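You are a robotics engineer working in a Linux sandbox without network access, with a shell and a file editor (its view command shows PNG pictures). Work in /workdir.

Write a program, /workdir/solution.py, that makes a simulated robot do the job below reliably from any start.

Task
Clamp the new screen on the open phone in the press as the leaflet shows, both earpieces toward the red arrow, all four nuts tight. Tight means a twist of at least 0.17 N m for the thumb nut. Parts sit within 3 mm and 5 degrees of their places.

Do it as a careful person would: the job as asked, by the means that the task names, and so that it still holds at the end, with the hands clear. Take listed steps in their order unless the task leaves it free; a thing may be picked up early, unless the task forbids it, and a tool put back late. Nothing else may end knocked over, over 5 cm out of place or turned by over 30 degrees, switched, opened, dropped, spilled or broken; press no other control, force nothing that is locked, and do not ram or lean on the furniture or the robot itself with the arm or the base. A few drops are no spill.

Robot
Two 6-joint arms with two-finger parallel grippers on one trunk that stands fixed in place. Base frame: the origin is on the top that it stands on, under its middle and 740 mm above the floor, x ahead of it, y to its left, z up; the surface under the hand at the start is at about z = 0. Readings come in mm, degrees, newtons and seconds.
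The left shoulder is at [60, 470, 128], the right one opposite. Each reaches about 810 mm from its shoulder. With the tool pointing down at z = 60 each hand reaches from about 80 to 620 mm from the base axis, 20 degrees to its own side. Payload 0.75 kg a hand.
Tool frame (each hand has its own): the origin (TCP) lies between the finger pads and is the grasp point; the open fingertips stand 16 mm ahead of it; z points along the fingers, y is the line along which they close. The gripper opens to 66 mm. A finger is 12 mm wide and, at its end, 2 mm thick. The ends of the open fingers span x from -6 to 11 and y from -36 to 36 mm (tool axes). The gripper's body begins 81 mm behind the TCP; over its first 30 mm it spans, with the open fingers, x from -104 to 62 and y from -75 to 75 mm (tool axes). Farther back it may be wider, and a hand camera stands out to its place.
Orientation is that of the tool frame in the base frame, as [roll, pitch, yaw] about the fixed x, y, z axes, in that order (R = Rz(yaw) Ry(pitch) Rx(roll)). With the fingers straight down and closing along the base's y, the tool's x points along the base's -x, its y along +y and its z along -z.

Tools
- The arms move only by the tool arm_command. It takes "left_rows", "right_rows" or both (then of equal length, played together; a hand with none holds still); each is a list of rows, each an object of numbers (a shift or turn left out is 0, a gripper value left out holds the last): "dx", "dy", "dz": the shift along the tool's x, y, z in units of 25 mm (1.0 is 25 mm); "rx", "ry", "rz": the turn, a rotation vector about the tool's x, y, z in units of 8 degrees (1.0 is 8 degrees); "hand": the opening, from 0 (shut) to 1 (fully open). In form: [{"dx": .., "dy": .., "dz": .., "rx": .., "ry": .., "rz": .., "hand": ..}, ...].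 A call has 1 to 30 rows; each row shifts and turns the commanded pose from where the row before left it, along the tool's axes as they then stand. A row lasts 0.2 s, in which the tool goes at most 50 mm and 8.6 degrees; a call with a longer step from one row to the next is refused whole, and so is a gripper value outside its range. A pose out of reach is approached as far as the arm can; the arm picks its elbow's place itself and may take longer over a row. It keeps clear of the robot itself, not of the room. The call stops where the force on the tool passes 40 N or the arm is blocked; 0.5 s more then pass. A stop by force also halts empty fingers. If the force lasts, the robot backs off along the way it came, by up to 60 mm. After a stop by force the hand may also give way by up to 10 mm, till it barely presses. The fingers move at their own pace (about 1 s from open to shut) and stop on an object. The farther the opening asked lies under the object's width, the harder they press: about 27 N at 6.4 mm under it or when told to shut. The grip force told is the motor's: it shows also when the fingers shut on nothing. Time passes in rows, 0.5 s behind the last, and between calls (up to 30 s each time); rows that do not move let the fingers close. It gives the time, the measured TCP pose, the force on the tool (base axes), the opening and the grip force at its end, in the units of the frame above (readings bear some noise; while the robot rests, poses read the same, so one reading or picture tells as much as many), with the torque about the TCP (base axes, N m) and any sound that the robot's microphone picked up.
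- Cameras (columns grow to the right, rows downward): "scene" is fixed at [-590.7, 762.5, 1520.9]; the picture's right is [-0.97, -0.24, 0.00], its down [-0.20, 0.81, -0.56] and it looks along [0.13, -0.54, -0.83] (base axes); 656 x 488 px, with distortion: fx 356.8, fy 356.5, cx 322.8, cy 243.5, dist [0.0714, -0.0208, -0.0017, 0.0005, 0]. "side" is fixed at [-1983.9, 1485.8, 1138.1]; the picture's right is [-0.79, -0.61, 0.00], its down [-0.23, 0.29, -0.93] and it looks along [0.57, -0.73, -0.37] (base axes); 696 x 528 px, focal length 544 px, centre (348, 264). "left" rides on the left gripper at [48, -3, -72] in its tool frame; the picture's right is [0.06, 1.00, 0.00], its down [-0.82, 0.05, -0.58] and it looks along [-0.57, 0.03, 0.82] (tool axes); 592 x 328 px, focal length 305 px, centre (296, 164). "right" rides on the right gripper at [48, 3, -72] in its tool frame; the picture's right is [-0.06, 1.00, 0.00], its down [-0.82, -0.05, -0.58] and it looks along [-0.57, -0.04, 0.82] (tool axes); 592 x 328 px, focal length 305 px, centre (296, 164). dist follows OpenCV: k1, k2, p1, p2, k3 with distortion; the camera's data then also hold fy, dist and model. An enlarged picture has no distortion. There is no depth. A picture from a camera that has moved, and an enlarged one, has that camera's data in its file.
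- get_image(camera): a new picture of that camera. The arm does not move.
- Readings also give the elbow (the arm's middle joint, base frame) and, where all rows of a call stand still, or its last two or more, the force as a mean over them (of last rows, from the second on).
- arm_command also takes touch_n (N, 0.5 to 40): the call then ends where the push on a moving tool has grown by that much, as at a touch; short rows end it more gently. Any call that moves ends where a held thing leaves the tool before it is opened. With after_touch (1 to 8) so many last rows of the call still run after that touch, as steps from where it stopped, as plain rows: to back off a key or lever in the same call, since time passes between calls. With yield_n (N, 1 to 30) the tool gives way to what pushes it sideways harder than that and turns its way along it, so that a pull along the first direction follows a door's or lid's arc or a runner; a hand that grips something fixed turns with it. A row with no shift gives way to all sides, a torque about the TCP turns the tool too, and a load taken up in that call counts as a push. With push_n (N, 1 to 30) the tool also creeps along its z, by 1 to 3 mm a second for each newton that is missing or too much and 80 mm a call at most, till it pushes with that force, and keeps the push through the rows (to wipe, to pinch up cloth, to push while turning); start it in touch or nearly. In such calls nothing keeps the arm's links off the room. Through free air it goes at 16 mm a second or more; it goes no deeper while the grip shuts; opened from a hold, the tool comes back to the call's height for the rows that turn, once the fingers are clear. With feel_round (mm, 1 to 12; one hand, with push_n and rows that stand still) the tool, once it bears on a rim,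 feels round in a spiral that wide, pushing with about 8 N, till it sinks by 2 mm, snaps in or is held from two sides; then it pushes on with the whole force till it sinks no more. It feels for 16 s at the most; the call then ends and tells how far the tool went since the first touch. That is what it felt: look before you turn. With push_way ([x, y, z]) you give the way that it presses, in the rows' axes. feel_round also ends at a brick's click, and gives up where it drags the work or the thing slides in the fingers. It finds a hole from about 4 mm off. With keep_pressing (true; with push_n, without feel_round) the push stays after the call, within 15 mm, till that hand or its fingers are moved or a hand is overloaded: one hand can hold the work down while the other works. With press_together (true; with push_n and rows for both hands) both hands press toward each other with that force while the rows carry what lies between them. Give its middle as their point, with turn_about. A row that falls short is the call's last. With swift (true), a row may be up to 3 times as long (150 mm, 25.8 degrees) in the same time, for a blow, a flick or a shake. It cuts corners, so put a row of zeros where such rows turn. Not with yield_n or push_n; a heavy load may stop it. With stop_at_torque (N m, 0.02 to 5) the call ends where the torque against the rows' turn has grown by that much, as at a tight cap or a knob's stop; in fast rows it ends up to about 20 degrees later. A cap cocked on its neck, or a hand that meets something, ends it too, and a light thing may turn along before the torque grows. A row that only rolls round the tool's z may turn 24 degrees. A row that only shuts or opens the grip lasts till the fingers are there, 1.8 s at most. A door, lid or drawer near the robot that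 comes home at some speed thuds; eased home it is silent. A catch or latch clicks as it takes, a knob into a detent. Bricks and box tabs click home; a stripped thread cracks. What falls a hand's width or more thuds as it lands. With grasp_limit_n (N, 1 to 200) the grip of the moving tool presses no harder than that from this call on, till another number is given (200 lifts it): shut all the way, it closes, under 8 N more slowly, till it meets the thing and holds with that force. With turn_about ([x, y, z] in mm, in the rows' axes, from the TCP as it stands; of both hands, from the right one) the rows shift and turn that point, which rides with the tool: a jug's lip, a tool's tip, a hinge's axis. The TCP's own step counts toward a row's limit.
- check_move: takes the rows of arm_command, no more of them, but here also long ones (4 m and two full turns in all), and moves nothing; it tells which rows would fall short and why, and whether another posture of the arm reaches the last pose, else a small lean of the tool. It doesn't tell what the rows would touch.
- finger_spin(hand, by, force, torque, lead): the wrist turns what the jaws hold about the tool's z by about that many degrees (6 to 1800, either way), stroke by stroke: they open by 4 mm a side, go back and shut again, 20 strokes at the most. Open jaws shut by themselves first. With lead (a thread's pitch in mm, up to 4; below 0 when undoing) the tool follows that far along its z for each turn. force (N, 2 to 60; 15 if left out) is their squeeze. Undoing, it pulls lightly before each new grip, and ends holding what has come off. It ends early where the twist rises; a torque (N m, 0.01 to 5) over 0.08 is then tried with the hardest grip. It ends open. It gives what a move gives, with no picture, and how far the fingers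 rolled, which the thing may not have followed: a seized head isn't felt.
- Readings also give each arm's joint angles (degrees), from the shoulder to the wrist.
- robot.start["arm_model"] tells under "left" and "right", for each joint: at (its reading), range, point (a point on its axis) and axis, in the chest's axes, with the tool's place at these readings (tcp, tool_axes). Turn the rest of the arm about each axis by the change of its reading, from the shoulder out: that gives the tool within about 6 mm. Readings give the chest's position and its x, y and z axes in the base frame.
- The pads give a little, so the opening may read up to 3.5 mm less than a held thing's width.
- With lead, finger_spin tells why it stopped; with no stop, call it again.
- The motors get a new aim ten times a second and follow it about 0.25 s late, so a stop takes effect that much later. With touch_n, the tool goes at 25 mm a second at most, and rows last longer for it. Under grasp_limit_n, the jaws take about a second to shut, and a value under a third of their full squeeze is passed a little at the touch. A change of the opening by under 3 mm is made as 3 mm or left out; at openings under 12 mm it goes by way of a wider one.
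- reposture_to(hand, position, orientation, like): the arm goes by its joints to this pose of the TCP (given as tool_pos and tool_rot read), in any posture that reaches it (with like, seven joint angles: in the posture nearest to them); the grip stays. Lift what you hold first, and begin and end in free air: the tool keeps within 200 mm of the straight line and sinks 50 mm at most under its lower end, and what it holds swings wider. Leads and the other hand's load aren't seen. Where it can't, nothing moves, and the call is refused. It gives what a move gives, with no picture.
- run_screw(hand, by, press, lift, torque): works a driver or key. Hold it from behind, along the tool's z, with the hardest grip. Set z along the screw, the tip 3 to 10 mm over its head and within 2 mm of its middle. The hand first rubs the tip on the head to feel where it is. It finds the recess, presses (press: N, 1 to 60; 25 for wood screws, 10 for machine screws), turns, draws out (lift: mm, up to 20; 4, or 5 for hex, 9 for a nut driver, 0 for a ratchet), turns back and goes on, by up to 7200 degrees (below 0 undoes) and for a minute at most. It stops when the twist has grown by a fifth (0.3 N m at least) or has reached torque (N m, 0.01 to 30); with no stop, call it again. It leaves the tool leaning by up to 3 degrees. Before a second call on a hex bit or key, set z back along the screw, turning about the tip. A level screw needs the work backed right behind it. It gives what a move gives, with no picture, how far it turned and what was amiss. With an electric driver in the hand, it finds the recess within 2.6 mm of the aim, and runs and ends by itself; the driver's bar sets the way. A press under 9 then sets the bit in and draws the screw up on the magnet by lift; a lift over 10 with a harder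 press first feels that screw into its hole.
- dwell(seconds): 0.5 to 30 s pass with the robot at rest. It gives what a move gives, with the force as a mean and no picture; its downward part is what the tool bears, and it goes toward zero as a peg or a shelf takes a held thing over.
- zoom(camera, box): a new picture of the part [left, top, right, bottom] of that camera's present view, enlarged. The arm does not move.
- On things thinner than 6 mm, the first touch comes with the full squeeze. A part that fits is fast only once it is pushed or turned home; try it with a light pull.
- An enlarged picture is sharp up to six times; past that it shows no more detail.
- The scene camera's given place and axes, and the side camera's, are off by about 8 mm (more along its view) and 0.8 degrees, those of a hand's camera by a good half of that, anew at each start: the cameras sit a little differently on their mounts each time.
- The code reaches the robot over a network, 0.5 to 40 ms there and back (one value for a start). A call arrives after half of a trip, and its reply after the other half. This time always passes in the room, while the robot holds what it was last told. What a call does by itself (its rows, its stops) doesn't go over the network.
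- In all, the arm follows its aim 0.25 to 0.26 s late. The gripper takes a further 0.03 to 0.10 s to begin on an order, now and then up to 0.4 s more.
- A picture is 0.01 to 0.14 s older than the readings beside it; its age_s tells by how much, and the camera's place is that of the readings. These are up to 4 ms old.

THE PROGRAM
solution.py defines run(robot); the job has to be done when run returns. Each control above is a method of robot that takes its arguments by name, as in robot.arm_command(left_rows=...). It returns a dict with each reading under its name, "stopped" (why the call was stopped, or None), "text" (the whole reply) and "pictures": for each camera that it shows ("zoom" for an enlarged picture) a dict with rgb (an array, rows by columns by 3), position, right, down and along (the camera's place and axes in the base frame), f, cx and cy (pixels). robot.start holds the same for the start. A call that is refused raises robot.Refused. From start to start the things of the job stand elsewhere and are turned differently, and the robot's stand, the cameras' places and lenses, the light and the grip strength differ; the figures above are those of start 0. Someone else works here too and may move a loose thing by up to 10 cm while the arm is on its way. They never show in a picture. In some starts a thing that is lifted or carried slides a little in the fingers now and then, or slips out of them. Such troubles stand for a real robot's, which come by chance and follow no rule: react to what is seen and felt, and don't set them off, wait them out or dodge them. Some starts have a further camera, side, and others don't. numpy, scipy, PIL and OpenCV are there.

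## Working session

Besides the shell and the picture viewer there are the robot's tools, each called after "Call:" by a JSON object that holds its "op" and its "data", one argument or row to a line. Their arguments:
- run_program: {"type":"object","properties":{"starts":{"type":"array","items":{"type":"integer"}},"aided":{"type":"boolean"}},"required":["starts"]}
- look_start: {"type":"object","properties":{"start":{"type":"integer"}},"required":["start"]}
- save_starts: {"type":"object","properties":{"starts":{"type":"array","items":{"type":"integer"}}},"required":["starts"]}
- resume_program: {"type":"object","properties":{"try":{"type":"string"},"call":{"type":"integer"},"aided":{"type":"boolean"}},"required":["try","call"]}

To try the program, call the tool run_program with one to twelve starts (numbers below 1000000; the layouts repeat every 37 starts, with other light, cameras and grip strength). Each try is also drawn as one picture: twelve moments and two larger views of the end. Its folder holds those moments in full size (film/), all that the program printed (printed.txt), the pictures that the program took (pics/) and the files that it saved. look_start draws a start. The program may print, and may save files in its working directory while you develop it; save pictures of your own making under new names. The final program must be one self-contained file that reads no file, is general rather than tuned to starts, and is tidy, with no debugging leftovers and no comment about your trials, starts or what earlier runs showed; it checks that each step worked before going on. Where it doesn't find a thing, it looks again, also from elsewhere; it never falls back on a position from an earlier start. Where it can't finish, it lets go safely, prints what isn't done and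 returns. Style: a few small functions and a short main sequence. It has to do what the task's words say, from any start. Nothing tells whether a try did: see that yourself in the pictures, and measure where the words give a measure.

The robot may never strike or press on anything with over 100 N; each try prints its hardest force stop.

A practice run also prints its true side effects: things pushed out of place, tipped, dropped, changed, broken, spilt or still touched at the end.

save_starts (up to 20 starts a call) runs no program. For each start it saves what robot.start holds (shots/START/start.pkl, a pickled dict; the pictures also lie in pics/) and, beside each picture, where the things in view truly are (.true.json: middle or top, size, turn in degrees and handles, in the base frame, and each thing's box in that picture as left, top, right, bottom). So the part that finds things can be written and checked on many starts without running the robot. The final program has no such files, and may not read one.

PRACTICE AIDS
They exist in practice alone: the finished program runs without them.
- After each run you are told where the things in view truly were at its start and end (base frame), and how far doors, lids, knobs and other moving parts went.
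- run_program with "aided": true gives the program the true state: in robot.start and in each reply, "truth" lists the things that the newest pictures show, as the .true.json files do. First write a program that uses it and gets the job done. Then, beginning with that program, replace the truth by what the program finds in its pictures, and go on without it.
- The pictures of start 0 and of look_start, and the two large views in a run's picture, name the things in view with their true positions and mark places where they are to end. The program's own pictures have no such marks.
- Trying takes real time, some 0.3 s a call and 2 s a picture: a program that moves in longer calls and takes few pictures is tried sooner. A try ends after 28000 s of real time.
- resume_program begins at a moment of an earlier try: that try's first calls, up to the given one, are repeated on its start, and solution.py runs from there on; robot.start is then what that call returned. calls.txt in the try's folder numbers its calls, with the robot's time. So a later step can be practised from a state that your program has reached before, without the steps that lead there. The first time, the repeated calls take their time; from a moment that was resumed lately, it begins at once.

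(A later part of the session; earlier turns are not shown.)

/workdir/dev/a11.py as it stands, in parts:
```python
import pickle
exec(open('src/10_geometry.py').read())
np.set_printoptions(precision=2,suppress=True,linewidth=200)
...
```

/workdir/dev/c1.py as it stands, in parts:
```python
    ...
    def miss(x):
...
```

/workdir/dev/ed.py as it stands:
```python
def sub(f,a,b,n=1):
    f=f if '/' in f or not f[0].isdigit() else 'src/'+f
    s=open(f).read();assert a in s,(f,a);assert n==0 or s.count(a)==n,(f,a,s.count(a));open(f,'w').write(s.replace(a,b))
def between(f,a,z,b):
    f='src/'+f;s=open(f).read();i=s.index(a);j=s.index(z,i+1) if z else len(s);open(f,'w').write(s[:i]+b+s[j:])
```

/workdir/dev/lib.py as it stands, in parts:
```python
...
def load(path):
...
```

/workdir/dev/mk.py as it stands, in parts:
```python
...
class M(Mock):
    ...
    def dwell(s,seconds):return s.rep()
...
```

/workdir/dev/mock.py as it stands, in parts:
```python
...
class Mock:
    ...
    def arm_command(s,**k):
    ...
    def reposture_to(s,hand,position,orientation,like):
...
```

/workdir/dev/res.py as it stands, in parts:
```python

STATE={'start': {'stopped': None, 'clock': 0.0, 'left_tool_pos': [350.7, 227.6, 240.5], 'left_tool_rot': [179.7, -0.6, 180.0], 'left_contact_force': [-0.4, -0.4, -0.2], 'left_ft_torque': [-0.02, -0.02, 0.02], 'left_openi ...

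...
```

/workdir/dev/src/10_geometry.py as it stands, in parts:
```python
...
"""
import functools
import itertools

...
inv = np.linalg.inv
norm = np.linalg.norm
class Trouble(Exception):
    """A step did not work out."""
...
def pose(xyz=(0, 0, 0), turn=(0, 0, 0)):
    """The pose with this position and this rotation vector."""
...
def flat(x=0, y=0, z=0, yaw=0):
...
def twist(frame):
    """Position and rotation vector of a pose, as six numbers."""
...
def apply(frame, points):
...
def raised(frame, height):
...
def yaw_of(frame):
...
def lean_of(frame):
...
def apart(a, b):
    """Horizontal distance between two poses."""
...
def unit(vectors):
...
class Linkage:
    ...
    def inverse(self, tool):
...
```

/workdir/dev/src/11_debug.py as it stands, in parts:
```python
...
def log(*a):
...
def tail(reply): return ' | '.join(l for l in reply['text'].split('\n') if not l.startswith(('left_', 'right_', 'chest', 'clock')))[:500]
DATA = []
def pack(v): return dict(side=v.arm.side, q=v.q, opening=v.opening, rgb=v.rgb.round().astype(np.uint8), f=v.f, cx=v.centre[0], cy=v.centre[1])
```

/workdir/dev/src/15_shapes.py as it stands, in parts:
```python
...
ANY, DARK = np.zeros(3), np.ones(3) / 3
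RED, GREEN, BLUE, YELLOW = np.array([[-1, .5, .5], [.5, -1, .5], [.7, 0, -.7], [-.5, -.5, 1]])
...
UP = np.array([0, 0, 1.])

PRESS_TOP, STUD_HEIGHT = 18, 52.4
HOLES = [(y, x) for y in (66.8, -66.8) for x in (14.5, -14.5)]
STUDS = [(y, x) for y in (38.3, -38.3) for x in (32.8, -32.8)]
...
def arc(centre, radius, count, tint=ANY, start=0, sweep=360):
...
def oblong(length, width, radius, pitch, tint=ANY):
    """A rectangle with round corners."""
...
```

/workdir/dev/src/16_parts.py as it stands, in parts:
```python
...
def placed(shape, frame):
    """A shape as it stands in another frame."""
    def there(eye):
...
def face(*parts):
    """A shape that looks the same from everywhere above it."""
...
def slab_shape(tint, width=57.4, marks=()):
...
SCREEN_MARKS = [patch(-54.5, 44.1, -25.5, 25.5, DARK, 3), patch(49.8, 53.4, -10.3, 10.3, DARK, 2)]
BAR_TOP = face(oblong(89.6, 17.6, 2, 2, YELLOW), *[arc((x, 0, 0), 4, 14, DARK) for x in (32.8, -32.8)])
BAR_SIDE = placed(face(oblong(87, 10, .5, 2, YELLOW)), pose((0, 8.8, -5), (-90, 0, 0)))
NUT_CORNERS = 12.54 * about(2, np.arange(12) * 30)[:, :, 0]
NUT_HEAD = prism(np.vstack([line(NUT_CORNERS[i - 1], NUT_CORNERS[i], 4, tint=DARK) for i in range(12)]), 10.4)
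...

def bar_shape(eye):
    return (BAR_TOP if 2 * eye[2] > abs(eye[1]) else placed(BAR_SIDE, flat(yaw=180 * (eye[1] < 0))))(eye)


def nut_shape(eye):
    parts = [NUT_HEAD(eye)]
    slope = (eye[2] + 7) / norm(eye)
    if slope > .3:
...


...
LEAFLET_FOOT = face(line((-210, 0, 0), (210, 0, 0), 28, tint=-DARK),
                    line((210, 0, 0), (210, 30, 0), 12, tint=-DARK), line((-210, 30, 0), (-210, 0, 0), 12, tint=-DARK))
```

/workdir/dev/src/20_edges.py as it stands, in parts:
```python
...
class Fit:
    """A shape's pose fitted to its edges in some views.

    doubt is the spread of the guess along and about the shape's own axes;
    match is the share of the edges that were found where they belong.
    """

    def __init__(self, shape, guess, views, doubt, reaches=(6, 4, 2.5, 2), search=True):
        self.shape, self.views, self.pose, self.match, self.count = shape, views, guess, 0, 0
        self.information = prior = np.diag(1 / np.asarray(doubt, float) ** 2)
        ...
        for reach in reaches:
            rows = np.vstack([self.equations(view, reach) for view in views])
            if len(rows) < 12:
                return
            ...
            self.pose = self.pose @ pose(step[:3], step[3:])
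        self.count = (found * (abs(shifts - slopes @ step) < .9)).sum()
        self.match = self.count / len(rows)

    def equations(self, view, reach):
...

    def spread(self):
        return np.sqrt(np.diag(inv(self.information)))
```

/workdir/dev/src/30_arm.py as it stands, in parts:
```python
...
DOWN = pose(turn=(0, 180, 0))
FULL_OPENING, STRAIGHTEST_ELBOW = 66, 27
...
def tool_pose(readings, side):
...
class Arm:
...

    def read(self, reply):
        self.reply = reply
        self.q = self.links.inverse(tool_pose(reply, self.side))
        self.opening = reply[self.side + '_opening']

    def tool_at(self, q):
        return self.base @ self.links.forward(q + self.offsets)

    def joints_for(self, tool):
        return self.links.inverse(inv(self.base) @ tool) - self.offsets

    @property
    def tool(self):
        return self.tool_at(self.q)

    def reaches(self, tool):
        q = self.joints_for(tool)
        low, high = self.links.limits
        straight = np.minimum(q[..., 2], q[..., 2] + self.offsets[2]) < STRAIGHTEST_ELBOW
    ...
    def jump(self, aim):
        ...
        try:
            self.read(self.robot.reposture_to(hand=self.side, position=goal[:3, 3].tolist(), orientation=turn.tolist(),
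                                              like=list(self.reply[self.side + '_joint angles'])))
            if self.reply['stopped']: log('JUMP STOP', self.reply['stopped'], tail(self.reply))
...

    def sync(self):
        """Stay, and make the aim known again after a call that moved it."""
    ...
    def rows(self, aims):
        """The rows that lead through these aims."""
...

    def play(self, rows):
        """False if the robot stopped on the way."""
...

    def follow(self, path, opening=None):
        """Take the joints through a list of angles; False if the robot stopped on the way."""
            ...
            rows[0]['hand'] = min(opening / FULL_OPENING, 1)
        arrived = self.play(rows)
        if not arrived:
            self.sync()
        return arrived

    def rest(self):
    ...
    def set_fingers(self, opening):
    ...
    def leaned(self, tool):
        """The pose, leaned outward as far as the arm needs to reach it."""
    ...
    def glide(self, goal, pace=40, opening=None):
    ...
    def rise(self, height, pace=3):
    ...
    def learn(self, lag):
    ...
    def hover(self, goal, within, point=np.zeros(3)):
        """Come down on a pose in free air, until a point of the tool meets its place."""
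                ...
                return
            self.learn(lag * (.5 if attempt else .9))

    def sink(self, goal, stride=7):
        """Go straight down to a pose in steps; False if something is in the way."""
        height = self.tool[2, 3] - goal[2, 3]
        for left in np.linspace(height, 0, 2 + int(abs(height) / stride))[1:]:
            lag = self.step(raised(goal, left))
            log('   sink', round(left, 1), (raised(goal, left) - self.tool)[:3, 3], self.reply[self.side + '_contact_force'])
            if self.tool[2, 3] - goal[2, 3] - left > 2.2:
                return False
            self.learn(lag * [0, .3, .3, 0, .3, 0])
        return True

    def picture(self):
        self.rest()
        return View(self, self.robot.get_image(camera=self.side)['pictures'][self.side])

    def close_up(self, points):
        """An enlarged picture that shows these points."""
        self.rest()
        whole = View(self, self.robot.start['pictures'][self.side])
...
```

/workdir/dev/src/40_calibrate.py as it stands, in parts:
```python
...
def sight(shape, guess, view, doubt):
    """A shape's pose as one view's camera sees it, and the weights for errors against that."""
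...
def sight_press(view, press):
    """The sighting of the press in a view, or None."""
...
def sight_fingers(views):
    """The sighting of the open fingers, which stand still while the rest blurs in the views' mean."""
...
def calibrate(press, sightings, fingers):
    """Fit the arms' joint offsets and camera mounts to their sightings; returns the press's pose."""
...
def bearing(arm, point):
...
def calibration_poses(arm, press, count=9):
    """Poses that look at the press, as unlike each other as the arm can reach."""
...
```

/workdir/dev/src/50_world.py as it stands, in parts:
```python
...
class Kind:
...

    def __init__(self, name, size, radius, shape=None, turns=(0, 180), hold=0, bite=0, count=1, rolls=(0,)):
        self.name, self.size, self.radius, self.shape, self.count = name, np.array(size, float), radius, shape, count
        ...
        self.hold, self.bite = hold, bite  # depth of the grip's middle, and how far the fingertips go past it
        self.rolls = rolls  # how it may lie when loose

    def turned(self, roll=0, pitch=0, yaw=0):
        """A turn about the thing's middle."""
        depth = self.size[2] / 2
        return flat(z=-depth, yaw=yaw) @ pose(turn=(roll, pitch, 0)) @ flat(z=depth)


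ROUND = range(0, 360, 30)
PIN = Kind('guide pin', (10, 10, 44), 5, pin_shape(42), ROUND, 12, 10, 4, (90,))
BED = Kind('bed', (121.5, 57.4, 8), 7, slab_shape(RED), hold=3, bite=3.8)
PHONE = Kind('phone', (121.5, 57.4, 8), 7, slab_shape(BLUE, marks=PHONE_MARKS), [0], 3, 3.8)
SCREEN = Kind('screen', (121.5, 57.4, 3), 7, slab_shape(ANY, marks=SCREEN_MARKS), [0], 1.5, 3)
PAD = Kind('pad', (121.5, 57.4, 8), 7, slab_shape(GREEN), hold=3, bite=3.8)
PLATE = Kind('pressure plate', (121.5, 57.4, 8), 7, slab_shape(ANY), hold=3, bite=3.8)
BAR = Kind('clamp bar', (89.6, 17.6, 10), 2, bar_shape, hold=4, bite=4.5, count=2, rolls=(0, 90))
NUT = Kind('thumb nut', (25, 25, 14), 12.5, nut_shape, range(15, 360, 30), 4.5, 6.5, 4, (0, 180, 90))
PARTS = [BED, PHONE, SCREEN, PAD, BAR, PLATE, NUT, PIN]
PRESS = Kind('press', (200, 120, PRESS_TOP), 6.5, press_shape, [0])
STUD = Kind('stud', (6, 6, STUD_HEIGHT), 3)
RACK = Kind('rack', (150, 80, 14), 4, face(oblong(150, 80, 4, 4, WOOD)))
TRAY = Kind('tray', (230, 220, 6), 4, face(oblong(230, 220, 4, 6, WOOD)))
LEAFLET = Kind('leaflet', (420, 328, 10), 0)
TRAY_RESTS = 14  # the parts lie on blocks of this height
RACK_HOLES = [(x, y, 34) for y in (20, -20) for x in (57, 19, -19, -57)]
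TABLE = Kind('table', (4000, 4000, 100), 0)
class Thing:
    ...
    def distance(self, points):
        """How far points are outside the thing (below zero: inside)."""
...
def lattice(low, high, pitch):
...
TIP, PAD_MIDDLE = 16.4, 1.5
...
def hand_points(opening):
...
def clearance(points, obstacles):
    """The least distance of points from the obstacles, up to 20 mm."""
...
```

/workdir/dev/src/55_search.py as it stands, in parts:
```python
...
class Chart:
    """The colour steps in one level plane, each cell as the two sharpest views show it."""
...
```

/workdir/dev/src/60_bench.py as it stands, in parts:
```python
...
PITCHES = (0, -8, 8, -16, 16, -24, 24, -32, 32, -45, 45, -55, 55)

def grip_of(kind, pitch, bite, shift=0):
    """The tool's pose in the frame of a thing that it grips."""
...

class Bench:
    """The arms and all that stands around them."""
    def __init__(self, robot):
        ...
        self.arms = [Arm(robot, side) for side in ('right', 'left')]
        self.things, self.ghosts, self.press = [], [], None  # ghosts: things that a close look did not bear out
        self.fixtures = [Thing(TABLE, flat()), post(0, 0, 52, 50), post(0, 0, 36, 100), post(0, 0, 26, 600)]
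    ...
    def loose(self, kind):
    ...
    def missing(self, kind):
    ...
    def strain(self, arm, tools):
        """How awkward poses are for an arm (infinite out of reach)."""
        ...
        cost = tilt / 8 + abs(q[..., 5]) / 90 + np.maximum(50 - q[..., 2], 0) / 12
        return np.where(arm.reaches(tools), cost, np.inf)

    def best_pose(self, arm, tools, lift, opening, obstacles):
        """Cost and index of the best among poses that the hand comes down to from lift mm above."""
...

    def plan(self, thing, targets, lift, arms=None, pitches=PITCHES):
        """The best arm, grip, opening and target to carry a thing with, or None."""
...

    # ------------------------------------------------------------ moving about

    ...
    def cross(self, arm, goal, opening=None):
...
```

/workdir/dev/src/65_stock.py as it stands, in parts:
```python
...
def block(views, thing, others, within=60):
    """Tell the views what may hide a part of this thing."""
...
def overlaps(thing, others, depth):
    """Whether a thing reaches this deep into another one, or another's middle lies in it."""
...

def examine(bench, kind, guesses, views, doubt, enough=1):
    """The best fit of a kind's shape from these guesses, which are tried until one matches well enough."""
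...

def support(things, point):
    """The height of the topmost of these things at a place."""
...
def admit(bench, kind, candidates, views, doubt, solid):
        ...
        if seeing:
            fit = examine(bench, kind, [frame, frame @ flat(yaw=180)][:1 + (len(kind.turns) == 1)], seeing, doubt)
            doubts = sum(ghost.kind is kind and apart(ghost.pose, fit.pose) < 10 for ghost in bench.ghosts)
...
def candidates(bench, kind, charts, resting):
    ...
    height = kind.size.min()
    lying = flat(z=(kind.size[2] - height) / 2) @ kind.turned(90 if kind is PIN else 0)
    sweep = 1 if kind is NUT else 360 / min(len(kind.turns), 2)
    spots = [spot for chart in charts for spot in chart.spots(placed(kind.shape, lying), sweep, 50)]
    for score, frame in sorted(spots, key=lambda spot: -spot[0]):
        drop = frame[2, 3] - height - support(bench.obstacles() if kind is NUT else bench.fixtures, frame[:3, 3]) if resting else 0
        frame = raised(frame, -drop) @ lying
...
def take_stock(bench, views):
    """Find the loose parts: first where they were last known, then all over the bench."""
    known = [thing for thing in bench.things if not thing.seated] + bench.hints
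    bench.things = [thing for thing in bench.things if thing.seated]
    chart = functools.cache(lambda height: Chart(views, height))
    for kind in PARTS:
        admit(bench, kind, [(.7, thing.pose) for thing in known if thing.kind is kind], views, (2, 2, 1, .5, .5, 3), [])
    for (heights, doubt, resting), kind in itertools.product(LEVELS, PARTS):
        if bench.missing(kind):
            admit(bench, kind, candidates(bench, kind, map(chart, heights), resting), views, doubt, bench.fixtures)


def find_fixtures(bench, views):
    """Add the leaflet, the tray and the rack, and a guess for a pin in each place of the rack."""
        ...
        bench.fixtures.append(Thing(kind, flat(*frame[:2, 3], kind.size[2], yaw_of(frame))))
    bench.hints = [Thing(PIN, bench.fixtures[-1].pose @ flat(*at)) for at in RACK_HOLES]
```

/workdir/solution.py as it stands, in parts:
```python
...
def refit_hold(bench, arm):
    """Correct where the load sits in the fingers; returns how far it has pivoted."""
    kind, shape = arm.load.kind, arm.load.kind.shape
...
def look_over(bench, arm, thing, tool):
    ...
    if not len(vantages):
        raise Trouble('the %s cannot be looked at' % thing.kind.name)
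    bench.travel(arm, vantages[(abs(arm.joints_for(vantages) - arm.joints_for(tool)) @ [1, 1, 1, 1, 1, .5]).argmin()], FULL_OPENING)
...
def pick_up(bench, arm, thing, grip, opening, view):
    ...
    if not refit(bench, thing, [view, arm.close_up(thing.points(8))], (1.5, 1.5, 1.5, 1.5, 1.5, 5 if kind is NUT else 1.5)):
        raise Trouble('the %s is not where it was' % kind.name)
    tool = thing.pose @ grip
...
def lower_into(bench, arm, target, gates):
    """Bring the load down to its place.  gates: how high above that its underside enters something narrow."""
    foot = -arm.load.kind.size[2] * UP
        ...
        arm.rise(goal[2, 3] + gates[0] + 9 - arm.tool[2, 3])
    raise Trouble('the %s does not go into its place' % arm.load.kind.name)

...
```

```bash
cd /workdir/dev; python - <<'E'
from ed import *
# ---- shapes
between('16_parts.py','BAR_TOP =','NUT_CORNERS =','''BAR_TOP = face(oblong(89.6, 17.6, 2, 2, YELLOW), *[arc((x, 0, 0), 4, 14, DARK) for x in (32.8, -32.8)])
''')
between('16_parts.py','def bar_shape','def nut_shape','')
# ---- fit
sub('20_edges.py',"self.shape, self.views, self.pose, self.match, self.count = shape, views, guess, 0, 0","self.shape, self.views, self.pose, self.match, self.worst, self.count = shape, views, guess, 0, 0, 0")
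sub('20_edges.py',"            rows = np.vstack([self.equations(view, reach) for view in views])\n","            parts = [self.equations(view, reach) for view in views]\n            rows = np.vstack(parts)\n")
sub('20_edges.py','''        self.count = (found * (abs(shifts - slopes @ step) < .9)).sum()
        self.match = self.count / len(rows)
''','''        hits = [part[:, 7] * (abs(part[:, 6] - part[:, :6] @ step) < .9) for part in parts if len(part)]
        self.count, self.worst = sum(map(np.sum, hits)), min(map(np.mean, hits))
        self.match = self.count / len(rows)
''')
sub('20_edges.py',"that were found where they belong.","that were found where they belong, worst that share in the poorest view.")
between('20_edges.py','\n    def spread(self)',None,'')
# ---- arm
between('30_arm.py','    def read(self','    def tool_at','''    def read(self, reply):
        self.reply = reply
        self.q = self.links.inverse(tool_pose(reply, self.side))
        self.opening = reply[self.side + '_opening']

    def heed(self, reply):
        """Take in the reply to a move; False if the move was cut short."""
        self.read(reply)
        if reply['stopped']:
            self.aim = self.q
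            log('STOP', reply['stopped'][:90], self.tool[:3, 3], reply['clock'])
            if self.load and 'left the tool' in reply['stopped']:
                raise Trouble('the %s slipped out of the fingers' % self.load.kind.name)
        if 'sound' in reply['text'].lower(): log('SOUND', [l for l in reply['text'].split('\\n') if 'sound' in l.lower()])
        return not reply['stopped'] and 'short' not in reply['text']

''')
between('30_arm.py','        try:\n            self.read(self.robot.reposture_to','    def sync','''        try:
            reply = self.robot.reposture_to(hand=self.side, position=goal[:3, 3].tolist(), orientation=turn.tolist(),
                                            like=list(self.reply[self.side + '_joint angles']))
        except self.robot.Refused as e:
            log('JUMP REFUSED', e)
            reply = self.robot.arm_command(**{self.side + '_rows': self.rows([aim])[:30]})
        self.aim = aim
        self.heed(reply)

''')
between('30_arm.py','    def play','    def follow','''    def play(self, rows, **limits):
        """False if the robot stopped on the way."""
        for first in range(0, len(rows), 30):
            if not self.heed(self.robot.arm_command(**{self.side + '_rows': rows[first:first + 30]}, **limits)):
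                if not self.reply['stopped']: log('SHORT', tail(self.reply))
                self.sync()
                return False
        return True

    def roll(self, degrees, **limits):
        """Turn the last joint alone; False if the robot stopped on the way."""
        count = 1 + int(abs(degrees) / 23.9)
        self.aim = self.aim + degrees * np.eye(6)[5]
        return self.play([dict(rz=float(degrees) / count / 8)] * count, **limits)

''')
sub('30_arm.py','''        arrived = self.play(rows)
        if not arrived:
            self.sync()
        return arrived
''','''        return self.play(rows)
''')
between('30_arm.py',"            self.learn(lag * (.5 if attempt else .9))",'    def picture','''            self.learn(lag * (.5 if attempt else .9))
        if norm(miss[:2]) > 3 or abs(miss[2]) > 7:
            raise Trouble('the %s hand does not get to its place' % self.side)

    def sink(self, goal, stride=7):
        """Go straight down to a pose in steps; False if something is in the way."""
        height = self.tool[2, 3] - goal[2, 3]
        for left in np.linspace(height, 0, 2 + int(abs(height) / stride))[1:]:
            lag = self.step(raised(goal, left))
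            short = self.tool[2, 3] - goal[2, 3] - left
            log('   sink', round(left, 1), (raised(goal, left) - self.tool)[:3, 3], self.reply[self.side + '_contact_force'])
            if short > 5:
                return False
            if short < 2.2:
                self.learn(lag * [0, .3, .3, 0, .3, 0])
        if short > 2.2:
            self.step(raised(goal, -2.5))
        return self.tool[2, 3] - goal[2, 3] < 2.2

''')
# ---- world
sub('50_world.py',"hold=0, bite=0, count=1, rolls=(0,)):","hold=0, bite=0, count=1):")
sub('50_world.py',"        self.rolls = rolls  # how it may lie when loose\n","")
sub('50_world.py','''    def turned(self, roll=0, pitch=0, yaw=0):
        """A turn about the thing's middle."""
        depth = self.size[2] / 2
        return flat(z=-depth, yaw=yaw) @ pose(turn=(roll, pitch, 0)) @ flat(z=depth)
''','''    def lying(self, roll=0, yaw=0):
        """The pose of one that is rolled over this far, with its middle at the origin."""
        return flat(yaw=yaw) @ pose(turn=(roll, 0, 0)) @ flat(z=self.size[2] / 2)
''')
sub('50_world.py',"12, 10, 4, (90,))","12, 10, 4)")
sub('50_world.py',"2, bar_shape, hold=4, bite=4.5, count=2, rolls=(0, 90))","2, BAR_TOP, hold=4, bite=4.5, count=2)")
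sub('50_world.py',"4.5, 6.5, 4, (0, 180, 90))","4.5, 5.5, 4)")
sub('65_stock.py',"flat(z=(kind.size[2] - height) / 2) @ kind.turned(90 if kind is PIN else 0)","flat(z=-height / 2) @ kind.lying(90 if kind is PIN else 0)")
sub('65_stock.py',"support(bench.obstacles() if kind is NUT else bench.fixtures, frame[:3, 3])","support(grounds, frame[:3, 3])")
sub('65_stock.py',"    for score, frame in sorted(spots","    grounds = bench.fixtures + [thing for thing in bench.things if thing.seated or kind is NUT]\n    for score, frame in sorted(spots")
between('65_stock.py',"    known = [thing for thing in bench.things if not","    bench.things = [","""    known = [(.55, thing) for thing in bench.things if not thing.seated] + [(.75, thing) for thing in bench.hints]
""")
sub('65_stock.py',"[(.7, thing.pose) for thing in known if","[(score, thing.pose) for score, thing in known if")
sub('65_stock.py',"for at in RACK_HOLES]","for at in RACK_HOLES]\n    bench.hints += [Thing(PIN, bench.press @ flat(*at, PIN_HEIGHT)) for at in HOLES]")
sub('15_shapes.py',"PRESS_TOP, STUD_HEIGHT = 18, 52.4","PRESS_TOP, STUD_HEIGHT, PIN_HEIGHT = 18, 52.4, 32")
# ---- bench
between('60_bench.py','def grip_of','class Bench','''Move = collections.namedtuple('Move', 'arm grip opening target')


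def grip_of(kind, pitch, bite, shift=0):
    """The tool's pose in the frame of a thing that it grips."""
    middle = 0 if kind is NUT and not pitch else PAD_MIDDLE
    return flat(shift, 0, -kind.hold) @ DOWN @ pose(turn=(0, pitch, 0)) @ flat(-middle, 0, bite - TIP)


''')
sub('10_geometry.py','import functools\n','import collections\nimport functools\n')
sub('60_bench.py',"self.things, self.ghosts, self.press = [], [], None  # ghosts: things that a close look did not bear out","""self.press, self.things, self.surveys = None, [], 0
        self.hints, self.ghosts = [], []  # where parts may stand, and finds that a close look did not bear out""")
sub('60_bench.py',"        return np.where(arm.reaches(tools), cost, np.inf)","        return np.where(arm.reaches(tools) & (tilt < 60) & (abs(tools[..., 2, 1]) < .3), cost, np.inf)")
between('60_bench.py','    def plan','    # ------------------------------------------------------------ moving','''    def plan(self, thing, targets, lift, arms, upright=False):
        """The best move that carries a thing to one of these targets, or None.  upright: with the tool along its z."""
        kind, obstacles, width, best = thing.kind, self.obstacles(thing), thing.kind.size[1], (np.inf, None)
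        lean = max(lean_of(thing.pose), lean_of(targets[0]))
        pitches = [0] if upright else PITCHES if lean < 15 else sorted(range(-174, 181, 6), key=abs)
        shifts = (0, 12, -12, 24, -24) if kind.size[0] > 50 else [0]
        sets = [kind.turns] if len(kind.turns) > 1 else [kind.turns, kind.turns @ flat(yaw=180)]
        for shallow, gap, shift, pitch, arm, turns in itertools.product((0, 1.5, 3, 5, 8, 11), (6, 3.5), shifts, pitches, arms, sets):
            cost = abs(shift) / 5 + shallow / 3 + (6 - gap) / 3
            if cost + (abs(pitch) / 4 if lean < 15 else 0) >= best[0] or shallow > kind.bite + 2.5:
                continue
            grip, opening = grip_of(kind, pitch, kind.bite - shallow, shift), min(width + 2 * gap, FULL_OPENING)
            places = (targets[:, None] @ turns).reshape(-1, 4, 4)
            if cost + self.strain(arm, places @ grip).min() >= best[0]:
                continue
            take, i = self.best_pose(arm, thing.pose @ turns @ grip, 15, opening, obstacles)
            if cost + take < best[0]:
                put, j = self.best_pose(arm, places @ grip, lift, width + 6, obstacles)
                if cost + take + put < best[0]:
                    best = cost + take + put, Move(arm, turns[i] @ grip, opening, places[j] @ inv(turns[i]))
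        return best[1]

    def plan_aside(self, thing, arms):
        """The best move that sets a thing down in a free place near the press, as upright as it can, or None."""
        kind, spots = thing.kind, lattice((110, -420, 10), (410, 300, 10), 20)[::2]
        room = np.min([other.distance(spots) for other in self.obstacles(thing) if other.kind is not TABLE], 0)
        spots = spots[(room > norm(kind.size[:2]) / 2 + 22) & (norm(spots - thing.middle, axis=1) > 35)] * [1, 1, 0]
        shoulder = min((arm.links.shoulder for arm in self.arms), key=lambda at: norm(at - self.press[:3, 3]))
        spots = spots[np.argsort(np.maximum(norm(spots - shoulder, axis=1), 500) + norm(spots - thing.middle, axis=1) / 4)]
        roll = 90 if lean_of(thing.pose) > 115 else 0
        height = (kind.size[1] - .8 if roll else kind.size[2]) / 2
        for batch in np.array_split(spots[:80], 8):
            targets = [pose(spot + height * UP) @ kind.lying(roll, yaw) @ kind.turns[0]
                       for spot in batch for yaw in range(0, 360 if roll else 180 if kind.size[0] > 50 else 1, 30)]
            move = targets and self.plan(thing, np.array(targets), 15, arms)
            if move:
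                return move

''')
# ---- stock
open('src/66_survey.py','w').write('''

# ---------------------------------------------------------------- looking around

SURVEY_SHIFTS = np.array([[0, 0, 0], [-35, -70, 0], [25, 70, 0], [-60, 50, -20], [20, -30, -20]])


def look_around(bench):
    """Pictures of the whole bench: each hand rolls its camera round above one half, each time from elsewhere."""
    views, shift = [], SURVEY_SHIFTS[bench.surveys % len(SURVEY_SHIFTS)]
    bench.surveys += 1
    for arm in bench.arms:
        side = np.sign(arm.links.shoulder[1])
        place = np.array([270, 220 * side - 50, 240]) + shift
        for yaw in (150, 90, 30, -30, -90, -150):
            bench.travel(arm, flat(*place, bearing(arm, place) - side * yaw) @ DOWN, FULL_OPENING)
            views.append(arm.picture())
    return views


def search_press(views):
    """The press's pose as the best of these views shows it, or None."""
    fits = [sight(press_shape, spot @ flat(yaw=yaw), view, (12, 12, 8, 3, 3, 3))[0] for view in views
            for _, spot in Chart([view], PRESS_TOP).spots(press_shape, 360, 2) for yaw in (0, 180)]
    best = max(fits, key=lambda fit: fit.count * fit.match)
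    return best.pose if best.match > .7 and best.count > 60 else None


def calibrate_on_press(bench, press, survey):
    """Look at the press from many sides with each hand, and calibrate by that; returns the press's pose."""
    views, fingers = {arm: [] for arm in bench.arms}, {}
    for arm in bench.arms[::-1]:
        for number, tool in enumerate(calibration_poses(arm, press)):
            if number:
                arm.glide(tool)
            else:
                bench.travel(arm, tool)
            views[arm].append(arm.picture())
        fingers[arm] = sight_fingers(views[arm] + [view for view in survey if view.arm is arm])
    for attempt in range(3):
        sightings = {arm: [seen for view in views[arm] for seen in [sight_press(view, press)] if seen] for arm in bench.arms}
        log('sightings', [len(seen) for seen in sightings.values()], [f is not None for f in fingers.values()])
        for arm in bench.arms:
            if len(sightings[arm]) < 3:
                finds = ((view, search_press([view])) for view in views[arm])
                sightings[arm] = [seen for view, at in finds if at is not None for seen in [sight_press(view, at)] if seen]
        if min(map(len, sightings.values())) < (6 if attempt == 2 else 1):
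            raise Trouble('the press is not seen well enough')
        press, close = calibrate(press, sightings, fingers), sum(views.values(), [])
        for view in close + survey:
            view.place()
        press = max(press, press @ flat(yaw=180), key=lambda at: Fit(press_shape, at, close, [.5] * 6, [3, 2], False).count)
    KEEP.update(sv=[pack(v) for v in survey], cv=[pack(v) for v in close], press=press, cal={a.side: (a.offsets, a.mount, a.base) for a in bench.arms})
    return press


def get_bearings(bench):
    """Find the press, calibrate the arms on it, and find all else."""
    survey = look_around(bench)
    rough = search_press(survey)
    if rough is None:
        raise Trouble('the press is not to be seen')
    press = calibrate_on_press(bench, flat(*rough[:2, 3], PRESS_TOP, yaw_of(rough)), survey)
    fixtures = [Thing(PRESS, press)] + [Thing(STUD, press @ flat(*at, STUD_HEIGHT)) for at in STUDS]
    fixtures += find_fixtures(survey, fixtures)
    bench.press, bench.fixtures = press, bench.fixtures + fixtures
    bench.hints = ([Thing(PIN, fixtures[-1].pose @ flat(*at)) for at in RACK_HOLES]
                   + [Thing(PIN, press @ flat(*at, PIN_HEIGHT)) for at in HOLES])
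    take_stock(bench, survey)
    if any(map(bench.missing, PARTS)):
        take_stock(bench, survey + look_around(bench))
    return True
''')
between('65_stock.py','def find_fixtures',None,'''def find_fixtures(views, known):
    """The leaflet, the tray and the rack."""
    chart, found = Chart(views, 10), []
    for kind, shape, sweep in ((LEAFLET, LEAFLET_FOOT, 360), (TRAY, TRAY.shape, 180), (RACK, RACK.shape, 180)):
        spot = next(spot for _, spot in chart.spots(shape, sweep, 50) if clearance(spot[None, :3, 3], known + found) > 5)
        fit = Fit(shape, spot, views, (4, 4, 4, .1, .1, 2))
        log('  fixture', kind.name, twist(inv(known[0].pose) @ fit.pose).round(), round(fit.merit, 2))
        if fit.merit < .3:
            raise Trouble('the %s is not to be seen' % kind.name)
        frame = flat(*fit.pose[:2, 3], kind.size[2], yaw_of(fit.pose))
        found.append(Thing(kind, frame @ LEAFLET_SLOPE if kind is LEAFLET else frame))
    return found
''')
sub('50_world.py',"TRAY_RESTS =","LEAFLET_SLOPE = pose(turn=(54, 0, 0)) @ flat(y=LEAFLET.size[1] / 2)  # from its foot to its middle\nTRAY_RESTS =")
sub('65_stock.py',"map(chart, heights), resting), views, doubt, bench.fixtures)\n","map(chart, heights), resting), views, doubt, bench.fixtures)\n    log('STOCK', [(t.kind.name[-4:], *t.middle.round().astype(int).tolist(), round(lean_of(t.pose))) for t in bench.things if not t.seated and t.kind is not PIN], 'missing', [k.name for k in PARTS if bench.missing(k)])\n    DATA.append(('stock', [pack(v) for v in views] if bench.surveys > 1 else None, [(t.kind.name, t.pose, t.seated) for t in bench.things]))\n")
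open('src/11_debug.py','a').write("KEEP = {}\ndef names(things): return [(o.kind.name, o.kind.size, o.kind.radius, o.pose) for o in things]\n")
E
cat > src/70_handling.py <<'E'


# ---------------------------------------------------------------- taking things up and setting them down

PADS = flat(PAD_MIDDLE, 0, 10)  # a held thing pivots about this point of the tool
NUDGES = [(0, 0), (0, 0), (.8, 0), (-.8, 0), (0, .8), (0, -.8), (1.2, 1.2), (-1.2, -1.2)]


def refit(bench, thing, views, shift, tilt, others=()):
    """Correct a thing's pose by these views; False if they do not show it there.  others: further guesses."""
    doubt = (shift, shift, shift, tilt, tilt, 10 if thing.kind is NUT else tilt)
    fit = examine(bench, thing, [thing.pose, *others], views, doubt)
    log('  refit', thing.kind.name, twist(inv(thing.pose) @ fit.pose).round(1), 'z', fit.pose[2, 3].round(1), 'lean', round(lean_of(fit.pose)), round(fit.match, 2), round(fit.worst, 2), int(fit.count))
    DATA.append(('refit', thing.kind.name, thing.pose, fit.pose, doubt, [pack(view) for view in views], names(views[0].blockers), fit.merit))
    rivals = [other for other in bench.things if other is not thing]
    if fit.merit > .55 and fit.worst > .42 and not overlaps(Thing(thing.kind, fit.pose), rivals, 4):
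        thing.pose = fit.pose
    return thing.pose is fit.pose


def identify(bench, thing, view):
    """Find out just how a thing lies that is known only roughly; False if it is not there."""
    kind, middle = thing.kind, pose(thing.middle)
    if kind is not NUT:
        return refit(bench, thing, [view], 4, 3) or refit(bench, thing, [view], 6, 10)
    flipped = middle @ kind.lying(180)
    if refit(bench, thing, [view], 3.5, 3, [middle @ kind.lying(), flipped]) and thing_matches(thing, view):
        return True
    return refit(bench, thing, [view], 4, 12, [raised(middle, 4) @ kind.lying(roll, yaw)
                                               for roll in (30, 60, 90, 120, 150) for yaw in range(0, 360, 30)])


def thing_matches(thing, view):
    return Fit(thing.kind.shape, thing.pose, [view], [.1] * 6, [2], False).match > .78


def look_over(bench, arm, thing, tool):
    """Look closely at a thing and its neighbours, from near a pose of the tool; returns the view."""
    vantages = bench.vantages(arm, thing.middle)
    if not len(vantages):
        raise Trouble('the %s cannot be looked at' % thing.kind.name)
    nearness = abs(arm.joints_for(vantages) - arm.joints_for(tool)) @ [1, 1, 1, 1, 1, .5]
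    for vantage_point in vantages[np.argsort(nearness)[[0, min(5, len(vantages) - 1)]]]:
        bench.travel(arm, vantage_point, FULL_OPENING)
        view = arm.close_up(thing.points(30))
        if identify(bench, thing, view):
            for other in bench.things:
                if other is not thing and not other.seated and other.kind is NUT and thing.distance(other.middle) < 35:
                    identify(bench, other, view)
            return view
    bench.ghosts.append(thing)
    raise Trouble('the %s is not where it was' % thing.kind.name)


def check_grip(arm, kind):
    if not -4.5 < arm.opening - kind.size[1] < 2.5:
        raise Trouble('the fingers do not hold the %s' % kind.name)


def refit_hold(bench, arm):
    """Correct where the load sits in the fingers; returns how far it has pivoted."""
    kind, shape = arm.load.kind, arm.load.kind.shape
    check_grip(arm, kind)
    if kind in (BED, PAD):
        shape = slab_shape(RED if kind is BED else GREEN, arm.opening + .4)
    held = Thing(kind, arm.tool @ arm.hold)
    view = arm.close_up(held.points(6))
    block([view], held, bench.obstacles(), 20)
    for wide in (1, 3):
        doubt = np.array([2.5 * wide, .6, 1.5 * wide, 1, 5 * wide, 8 if kind is NUT else 1.5])
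        fit = Fit(placed(shape, inv(PADS) @ arm.hold), view.tool @ PADS, [view], doubt)
        change = inv(view.tool @ PADS) @ fit.pose
        log('  hold', twist(change).round(1), round(fit.match, 2), int(fit.count), 'opening', arm.opening)
        DATA.append(('hold', kind.name, held.pose, fit.pose @ inv(PADS) @ arm.hold, None, [pack(view)], names(view.blockers), fit.merit))
        if fit.match > .6 and fit.count > 13:
            arm.hold = PADS @ change @ inv(PADS) @ arm.hold
            return twist(change)[4]
    return 0


def pick_up(bench, thing, move, view):
    arm, kind = move.arm, thing.kind
    bench.travel(arm, arm.leaned(raised(thing.pose @ move.grip, 32)), move.opening)
    if not refit(bench, thing, [view, arm.close_up(thing.points(8))], 1.5, 1.5):
        raise Trouble('the %s is no longer where it was' % kind.name)
    tool = thing.pose @ move.grip
    arm.hover(raised(tool, min(thing.points()[:, 2].max() - apply(tool, TIP * UP)[2] + 4, 24)), .9)
    if not arm.sink(tool, 9):
        raise Trouble('the fingers do not get down beside the %s' % kind.name)
    arm.set_fingers(0)
    log('  shut', arm.opening, arm.tool[:3, 3] - tool[:3, 3], arm.reply[arm.side + '_finger_force'])
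    check_grip(arm, kind)
    slip = twist(inv(arm.tool) @ tool) * [1, 0, 1, 0, 1, 0]
    arm.load, arm.hold = thing, pose(slip[:3], slip[3:]) @ inv(move.grip)
    arm.rise(15)


def lower_into(bench, arm, target, gates=()):
    """Bring the load down to its place.  gates: how high above that its underside enters something narrow."""
    kind, top, shift = arm.load.kind, max([*gates, 2]), np.zeros(3)
    foot = -kind.size[2] * UP
    bench.travel(arm, arm.leaned(raised(target @ inv(arm.hold), top + 13)))
    for nudge in NUDGES:
        refit_hold(bench, arm)
        goal = pose(shift + [*nudge, 0]) @ target @ inv(arm.hold)
        if not arm.reaches(goal):
            break
        arm.hover(raised(goal, top + 3.5), .45 if gates else 1.5, apply(arm.hold, foot))
        for gate in gates:
            sunk, pivot = arm.sink(raised(goal, max(gate - 5, 0))), refit_hold(bench, arm)
            log('  gate', gate, sunk, apply(inv(target) @ arm.tool @ arm.hold, foot) - foot)
            if not sunk or abs(pivot) > 3:
                break
        else:
            arm.sink(raised(goal, -2))
            if arm.tool[2, 3] < goal[2, 3] + 3.5 or not gates:
                return
        if kind.size[0] > 100 and abs(pivot) > 3 and gate != top:
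            shift = shift - np.sign(pivot) * 1.2 * unit(arm.tool[:3, 0] * [1, 1, 0])
        arm.rise(goal[2, 3] + top + 9 - arm.tool[2, 3])
    raise Trouble('the %s does not go into its place' % kind.name)


def let_go(arm):
    """Open the fingers and draw the hand clear."""
    if arm.load:
        arm.load.pose, arm.load = arm.tool @ arm.hold, None
    arm.set_fingers(arm.opening + 10)
    arm.rise(14)
    arm.glide(arm.leaned(raised(arm.tool, 38)), 15, FULL_OPENING)


def put_aside(bench, thing):
    """Move a thing to a free place, where it is easy to take; False if it cannot be gripped."""
    move = bench.plan_aside(thing, bench.arms)
    if not move:
        return False
    log('ASIDE', thing.kind.name, move.arm.side, thing.middle.round(), round(lean_of(thing.pose)), move.arm.reply['clock'])
    view = look_over(bench, move.arm, thing, thing.pose @ move.grip)
    move = bench.plan_aside(thing, [move.arm])
    if move and not riders(bench, thing):
        log('  grip', twist(move.grip @ DOWN).round(), move.opening, 'to', twist(move.target).round())
        pick_up(bench, thing, move, view)
        lower_into(bench, move.arm, move.target)
        let_go(move.arm)
    return True


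def neighbours(bench, thing, within):
    """The loose things near a thing, nearest first."""
    gaps = {other: thing.distance(other.points(-other.kind.radius / 4)).min() for other in bench.things
            if other is not thing and not other.seated}
    return sorted((other for other in gaps if gaps[other] < within), key=gaps.get)


def riders(bench, thing):
    """The things that lie on a thing or lean on it."""
    return [other for other in neighbours(bench, thing, 3.5) if apply(inv(thing.pose), other.middle)[2] > 1 and other.middle[2] > thing.middle[2] + 3]
E
cat > src/75_nuts.py <<'E'


# ---------------------------------------------------------------- turning the nuts

THREAD_PITCH, NUT_OPENING = 1, 42
SNUG, TIGHT = .2, .27  # N m: where a fast stroke stops, and the reading that is past the twist asked for


def roll_range(bench, arm, nut):
    """Between which angles the last joint can roll, from where it is, with the hand above a nut."""
    low, high = arm.links.limits[:, 5] + [14, -10]
    q, points, tall = arm.joints_for(raised(arm.tool, nut.pose[2, 3] + 6 - arm.tool[2, 3])), hand_points(NUT_OPENING), bench.tall()
    blocked = [roll for roll in np.arange(low, high, 10) if clearance(apply(arm.tool_at(np.r_[q[:5], roll]), points), tall) < 5]
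    return (max([low] + [roll + 10 for roll in blocked if roll < q[5]]),
            min([high] + [roll - 10 for roll in blocked if roll >= q[5]]))


def turn_nut(arm, nut, degrees, **limits):
    """False if the twist stopped the turn."""
    before = arm.q[5]
    free = arm.roll(degrees, **limits)
    turned = arm.q[5] - before
    nut.pose = nut.pose @ flat(z=-THREAD_PITCH * turned / 360, yaw=-turned)
    log('   turn %.0f' % turned, free, 'q6 %.0f' % arm.q[5], 'tq', arm.reply[arm.side + '_ft_torque'][2], 'op', arm.opening, (inv(nut.pose) @ arm.tool @ flat(z=6.4))[:3, 3].round(1), arm.reply[arm.side + '_contact_force'], arm.reply['clock'])
    return free


def regrip(arm, nut, low):
    """Open the fingers, roll them back and shut them on two flats of the nut."""
    tools = nut.pose @ NUT.turns @ grip_of(NUT, 0, NUT.bite)
    rolls = arm.joints_for(tools)[:, 5]
    first = np.where(rolls > low, rolls, np.inf).argmin()
    arm.set_fingers(NUT_OPENING)
    arm.roll(rolls[first] - arm.q[5])
    arm.hover(tools[first], 1.1)
    arm.set_fingers(0)
    check_grip(arm, NUT)


def resists(arm, nut):
    """Turn a nut on in small steps; True once it bears the full twist over two of them."""
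    twists = [0]
    while len(twists) < 11 and min(twists[-2:]) < TIGHT:
        turn_nut(arm, nut, 5)
        twists.append(arm.reply[arm.side + '_ft_torque'][2])
    return min(twists[-2:]) >= TIGHT


def look_at_nut(bench, arm, nut):
    """See how high a nut sits on its stud and how it is turned."""
    stud = min((bench.press @ flat(*at) for at in STUDS), key=lambda stud: apart(stud, nut.pose))
    if not (refit(bench, nut, [arm.close_up(nut.points(10))], 2, 1.5) and apart(nut.pose, stud) < 4):
        nut.seated = False
        raise Trouble('a nut is not on its stud')
    ray = arm.tool[:3] @ arm.mount[:, 3] - nut.pose[:3, 3]
    log('  nut', (nut.pose - stud)[:3, 3], 'yaw %.1f' % (yaw_of(nut.pose) % 30), 'ray', ray.round())
    nut.pose = flat(*stud[:2, 3], nut.pose[2, 3], yaw_of(nut.pose))


def screw(bench, nut, strokes, tighten):
    """Turn a nut by some strokes, or till it is tight; returns how far it went, or None if it isn't tight."""
    move = bench.plan(nut, nut.pose[None], 15, bench.arms, True)
    if not move:
        raise Trouble('a nut is out of reach')
    arm = move.arm
    log('SCREW', arm.side, nut.pose[:3, 3].round(1), tighten, arm.reply['clock'])
    bench.travel(arm, arm.leaned(raised(nut.pose @ move.grip, 22)), NUT_OPENING)
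    look_at_nut(bench, arm, nut)
    arm.glide(raised(nut.pose @ move.grip, 12), 5)
    (low, high), start, snug, travel = roll_range(bench, arm, nut), nut.pose[2, 3], tighten, None
    for _ in range(strokes):
        regrip(arm, nut, low)
        if snug and resists(arm, nut):
            travel = (start - nut.pose[2, 3]) / THREAD_PITCH * 360
            break
        snug = not turn_nut(arm, nut, high - arm.q[5], stop_at_torque=SNUG)
    let_go(arm)
    log('SCREWED', travel, low, high)
    look_at_nut(bench, arm, nut)
    return travel


def tighten_nuts(bench):
    """Tighten the nuts crosswise; True if none of them had any way left to go."""
    nuts = [thing for thing in bench.things if thing.kind is NUT and thing.seated]
    places = [apply(inv(bench.press), nut.middle) for nut in nuts]
    order = sorted(range(len(nuts)), key=lambda i: (places[i][0] * places[i][1] > 0, places[i][0] > 0))
    travels = [screw(bench, nuts[i], 12, True) for i in order]
    return len(nuts) == NUT.count and all(travel is not None and travel < 45 for travel in travels)
E
cat > src/80_job.py <<'E'


# ---------------------------------------------------------------- the job

def assembly(press):
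    """The leaflet's steps: each kind of part with its places and its gates (see lower_into)."""
    steps, height = [(PIN, [press @ flat(*at, PIN_HEIGHT) for at in HOLES], [12])], 0
    for kind in (BED, PHONE, SCREEN, PAD, PLATE):
        steps.append((kind, [press @ flat(z=height + kind.size[2])], [STUD_HEIGHT - height, PIN_HEIGHT - height]))
        height += kind.size[2]
    steps.append((BAR, [press @ flat(x, 0, height + BAR.size[2], 90) for x, _ in STUDS[::2]], [STUD_HEIGHT - height]))
    steps.append((NUT, [press @ flat(*at, STUD_HEIGHT + NUT.size[2] - 2.6) for at in STUDS], [2.6]))
    return steps


def sits_at(thing, place):
    """Whether a thing is seen to sit in a place; if so, it counts as seated there."""
    kind = thing.kind
    errors = [twist(inv(place @ turn) @ thing.pose) for turn in kind.turns]
    x, y, z, *tilt, yaw = min(errors, key=lambda error: abs(error[5]))
    log('  sits', kind.name, np.round([x, y, z, *tilt, yaw], 1))
    if kind in (PIN, NUT):
        thing.seated = np.hypot(x, y) < 3 and -9 < z < 3 and norm(tilt) < 7
    else:
        thing.seated = np.hypot(x, y) < 4 and abs(z) < 3.2 and norm([*tilt, yaw]) < 2.8
    if thing.seated:
        thing.pose = flat(*place[:2, 3], thing.pose[2, 3], yaw_of(thing.pose)) if kind is NUT else place
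    return thing.seated


def make_way(bench, thing):
    """Move what keeps a thing from being carried to its place: what lies on it, itself, or its neighbours."""
    if not any(put_aside(bench, other) for other in riders(bench, thing) or [thing] + neighbours(bench, thing, 40)):
        raise Trouble('the %s cannot be gripped' % thing.kind.name)


def install(bench, kind, places, gates):
    """Do the next thing toward filling these places; True once they are all filled."""
    free = np.array([place for place in places if not any(
        thing.kind is kind and thing.seated and apart(thing.pose, place) < 5 for thing in bench.things)])
    if not len(free):
        return True
    things = sorted(bench.loose(kind), key=lambda thing: (lean_of(thing.pose) > 15, apart(thing.pose, bench.press)))
    if not things:
        raise Trouble('a %s is not to be seen' % kind.name)
    plan = functools.partial(bench.plan, targets=free, lift=gates[0] + 10, upright=kind is NUT)
    moves = ((thing, plan(thing, arms=bench.arms)) for thing in things if not riders(bench, thing))
    thing, move = next((pair for pair in moves if pair[1]), (things[0], None))
    if not move:
        return make_way(bench, thing)
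    arm = move.arm
    log('PICK', kind.name, arm.side, arm.reply['clock'])
    view = look_over(bench, arm, thing, thing.pose @ move.grip)
    if sits_at(thing, min(free, key=lambda place: apart(place, thing.pose))) or riders(bench, thing):
        return False
    move = plan(thing, arms=[arm])
    if not move:
        return False
    log('  grip', twist(move.grip @ DOWN).round(), move.opening, arm.joints_for(thing.pose @ move.grip).round(), arm.joints_for(move.target @ move.grip).round())
    pick_up(bench, thing, move, view)
    lower_into(bench, arm, move.target, gates)
    if kind is NUT:
        thing.pose, arm.load = move.target @ flat(yaw=yaw_of(inv(move.target) @ arm.tool @ arm.hold)), None
        turn_nut(arm, thing, roll_range(bench, arm, thing)[1] - arm.q[5], stop_at_torque=SNUG)
    let_go(arm)
    if not (refit(bench, thing, [arm.close_up(thing.points(10))], 2, 2)
            and sits_at(thing, min(free, key=lambda place: apart(place, thing.pose)))):
        raise Trouble('the %s does not sit in its place' % kind.name)
    log('DONE', kind.name, arm.reply['clock'])
    if kind is NUT:
        screw(bench, thing, 4, False)


def clamp(bench, *step):
    return install(bench, *step) and tighten_nuts(bench)


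def free_hands(bench):
    """Put back what a hand still holds, and take the hands clear."""
    for arm in bench.arms:
        arm.bias = np.zeros(6)
        thing, arm.load = arm.load, None
        arm.read(bench.robot.dwell(seconds=1))
        arm.sync()
        if thing and abs(arm.opening - thing.kind.size[1]) < 4.5:
            arm.load = thing
            with contextlib.suppress(Trouble):
                lower_into(bench, arm, thing.pose, [10] if thing.kind is PIN and lean_of(thing.pose) < 15 else [])
        elif thing:
            thing.pose = arm.tool @ arm.hold
        if apart(arm.tool, arm.home) > 30 or arm.opening < 60:
            let_go(arm)
            bench.cross(arm, arm.home, FULL_OPENING)


def persist(bench, step, *details):
    """Repeat a step until it is done; after any trouble, free the hands and take stock anew."""
    troubles = []
    for _ in range(30):
        try:
            if troubles and troubles[-1]:
                free_hands(bench)
                if bench.press is not None:
                    take_stock(bench, look_around(bench))
                troubles.append(None)
            if step(bench, *details):
                return
        except Trouble as trouble:
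            log('TROUBLE', trouble, max(arm.reply['clock'] for arm in bench.arms))
            troubles.append(trouble)
            if sum(map(bool, troubles)) > 7:
                raise
    raise Trouble('a step does not come to an end')


def run(robot):
    bench = Bench(robot)
    try:
        free_hands(bench)
        persist(bench, get_bearings)
        *stack, nuts = assembly(bench.press)
        for step in stack:
            persist(bench, install, *step)
        persist(bench, clamp, *nuts)
        log('FINISHED')
    except Trouble as trouble:
        seated = [thing.kind for thing in bench.things if thing.seated]
        left = [kind.name for kind in PARTS if seated.count(kind) < kind.count]
        print('Not done: %s, as %s.' % (', '.join(left + ['tightening the nuts']), trouble))
    except Exception:
        import traceback; log(traceback.format_exc()); print(traceback.format_exc()[-600:])
    pickle.dump(dict(KEEP, start={k: (v if k != 'pictures' else {c: {x: y for x, y in p.items() if x != 'rgb'} for c, p in v.items()}) for k, v in robot.start.items()}, data=DATA, fixtures=names(bench.fixtures)), open('log.pkl', 'wb'))
    with contextlib.suppress(Trouble):
        free_hands(bench)
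E
python - <<'E'
from ed import *
sub('10_geometry.py','import functools\n','import contextlib\nimport functools\n')
between('65_stock.py','def examine','def support','''def examine(bench, thing, guesses, views, doubt):
    """The best fit of a thing's shape from these guesses."""
    block(views, thing, [other for other in bench.obstacles(thing) if other.kind is not STUD or thing.kind is not NUT], 40)
    return max((Fit(thing.kind.shape, guess, views, doubt) for guess in guesses), key=lambda fit: fit.merit)


''')
sub('65_stock.py',"examine(bench, kind, [frame","examine(bench, Thing(kind, frame), [frame")
E
./build.sh
```

```text
1535 ../solution.py
```

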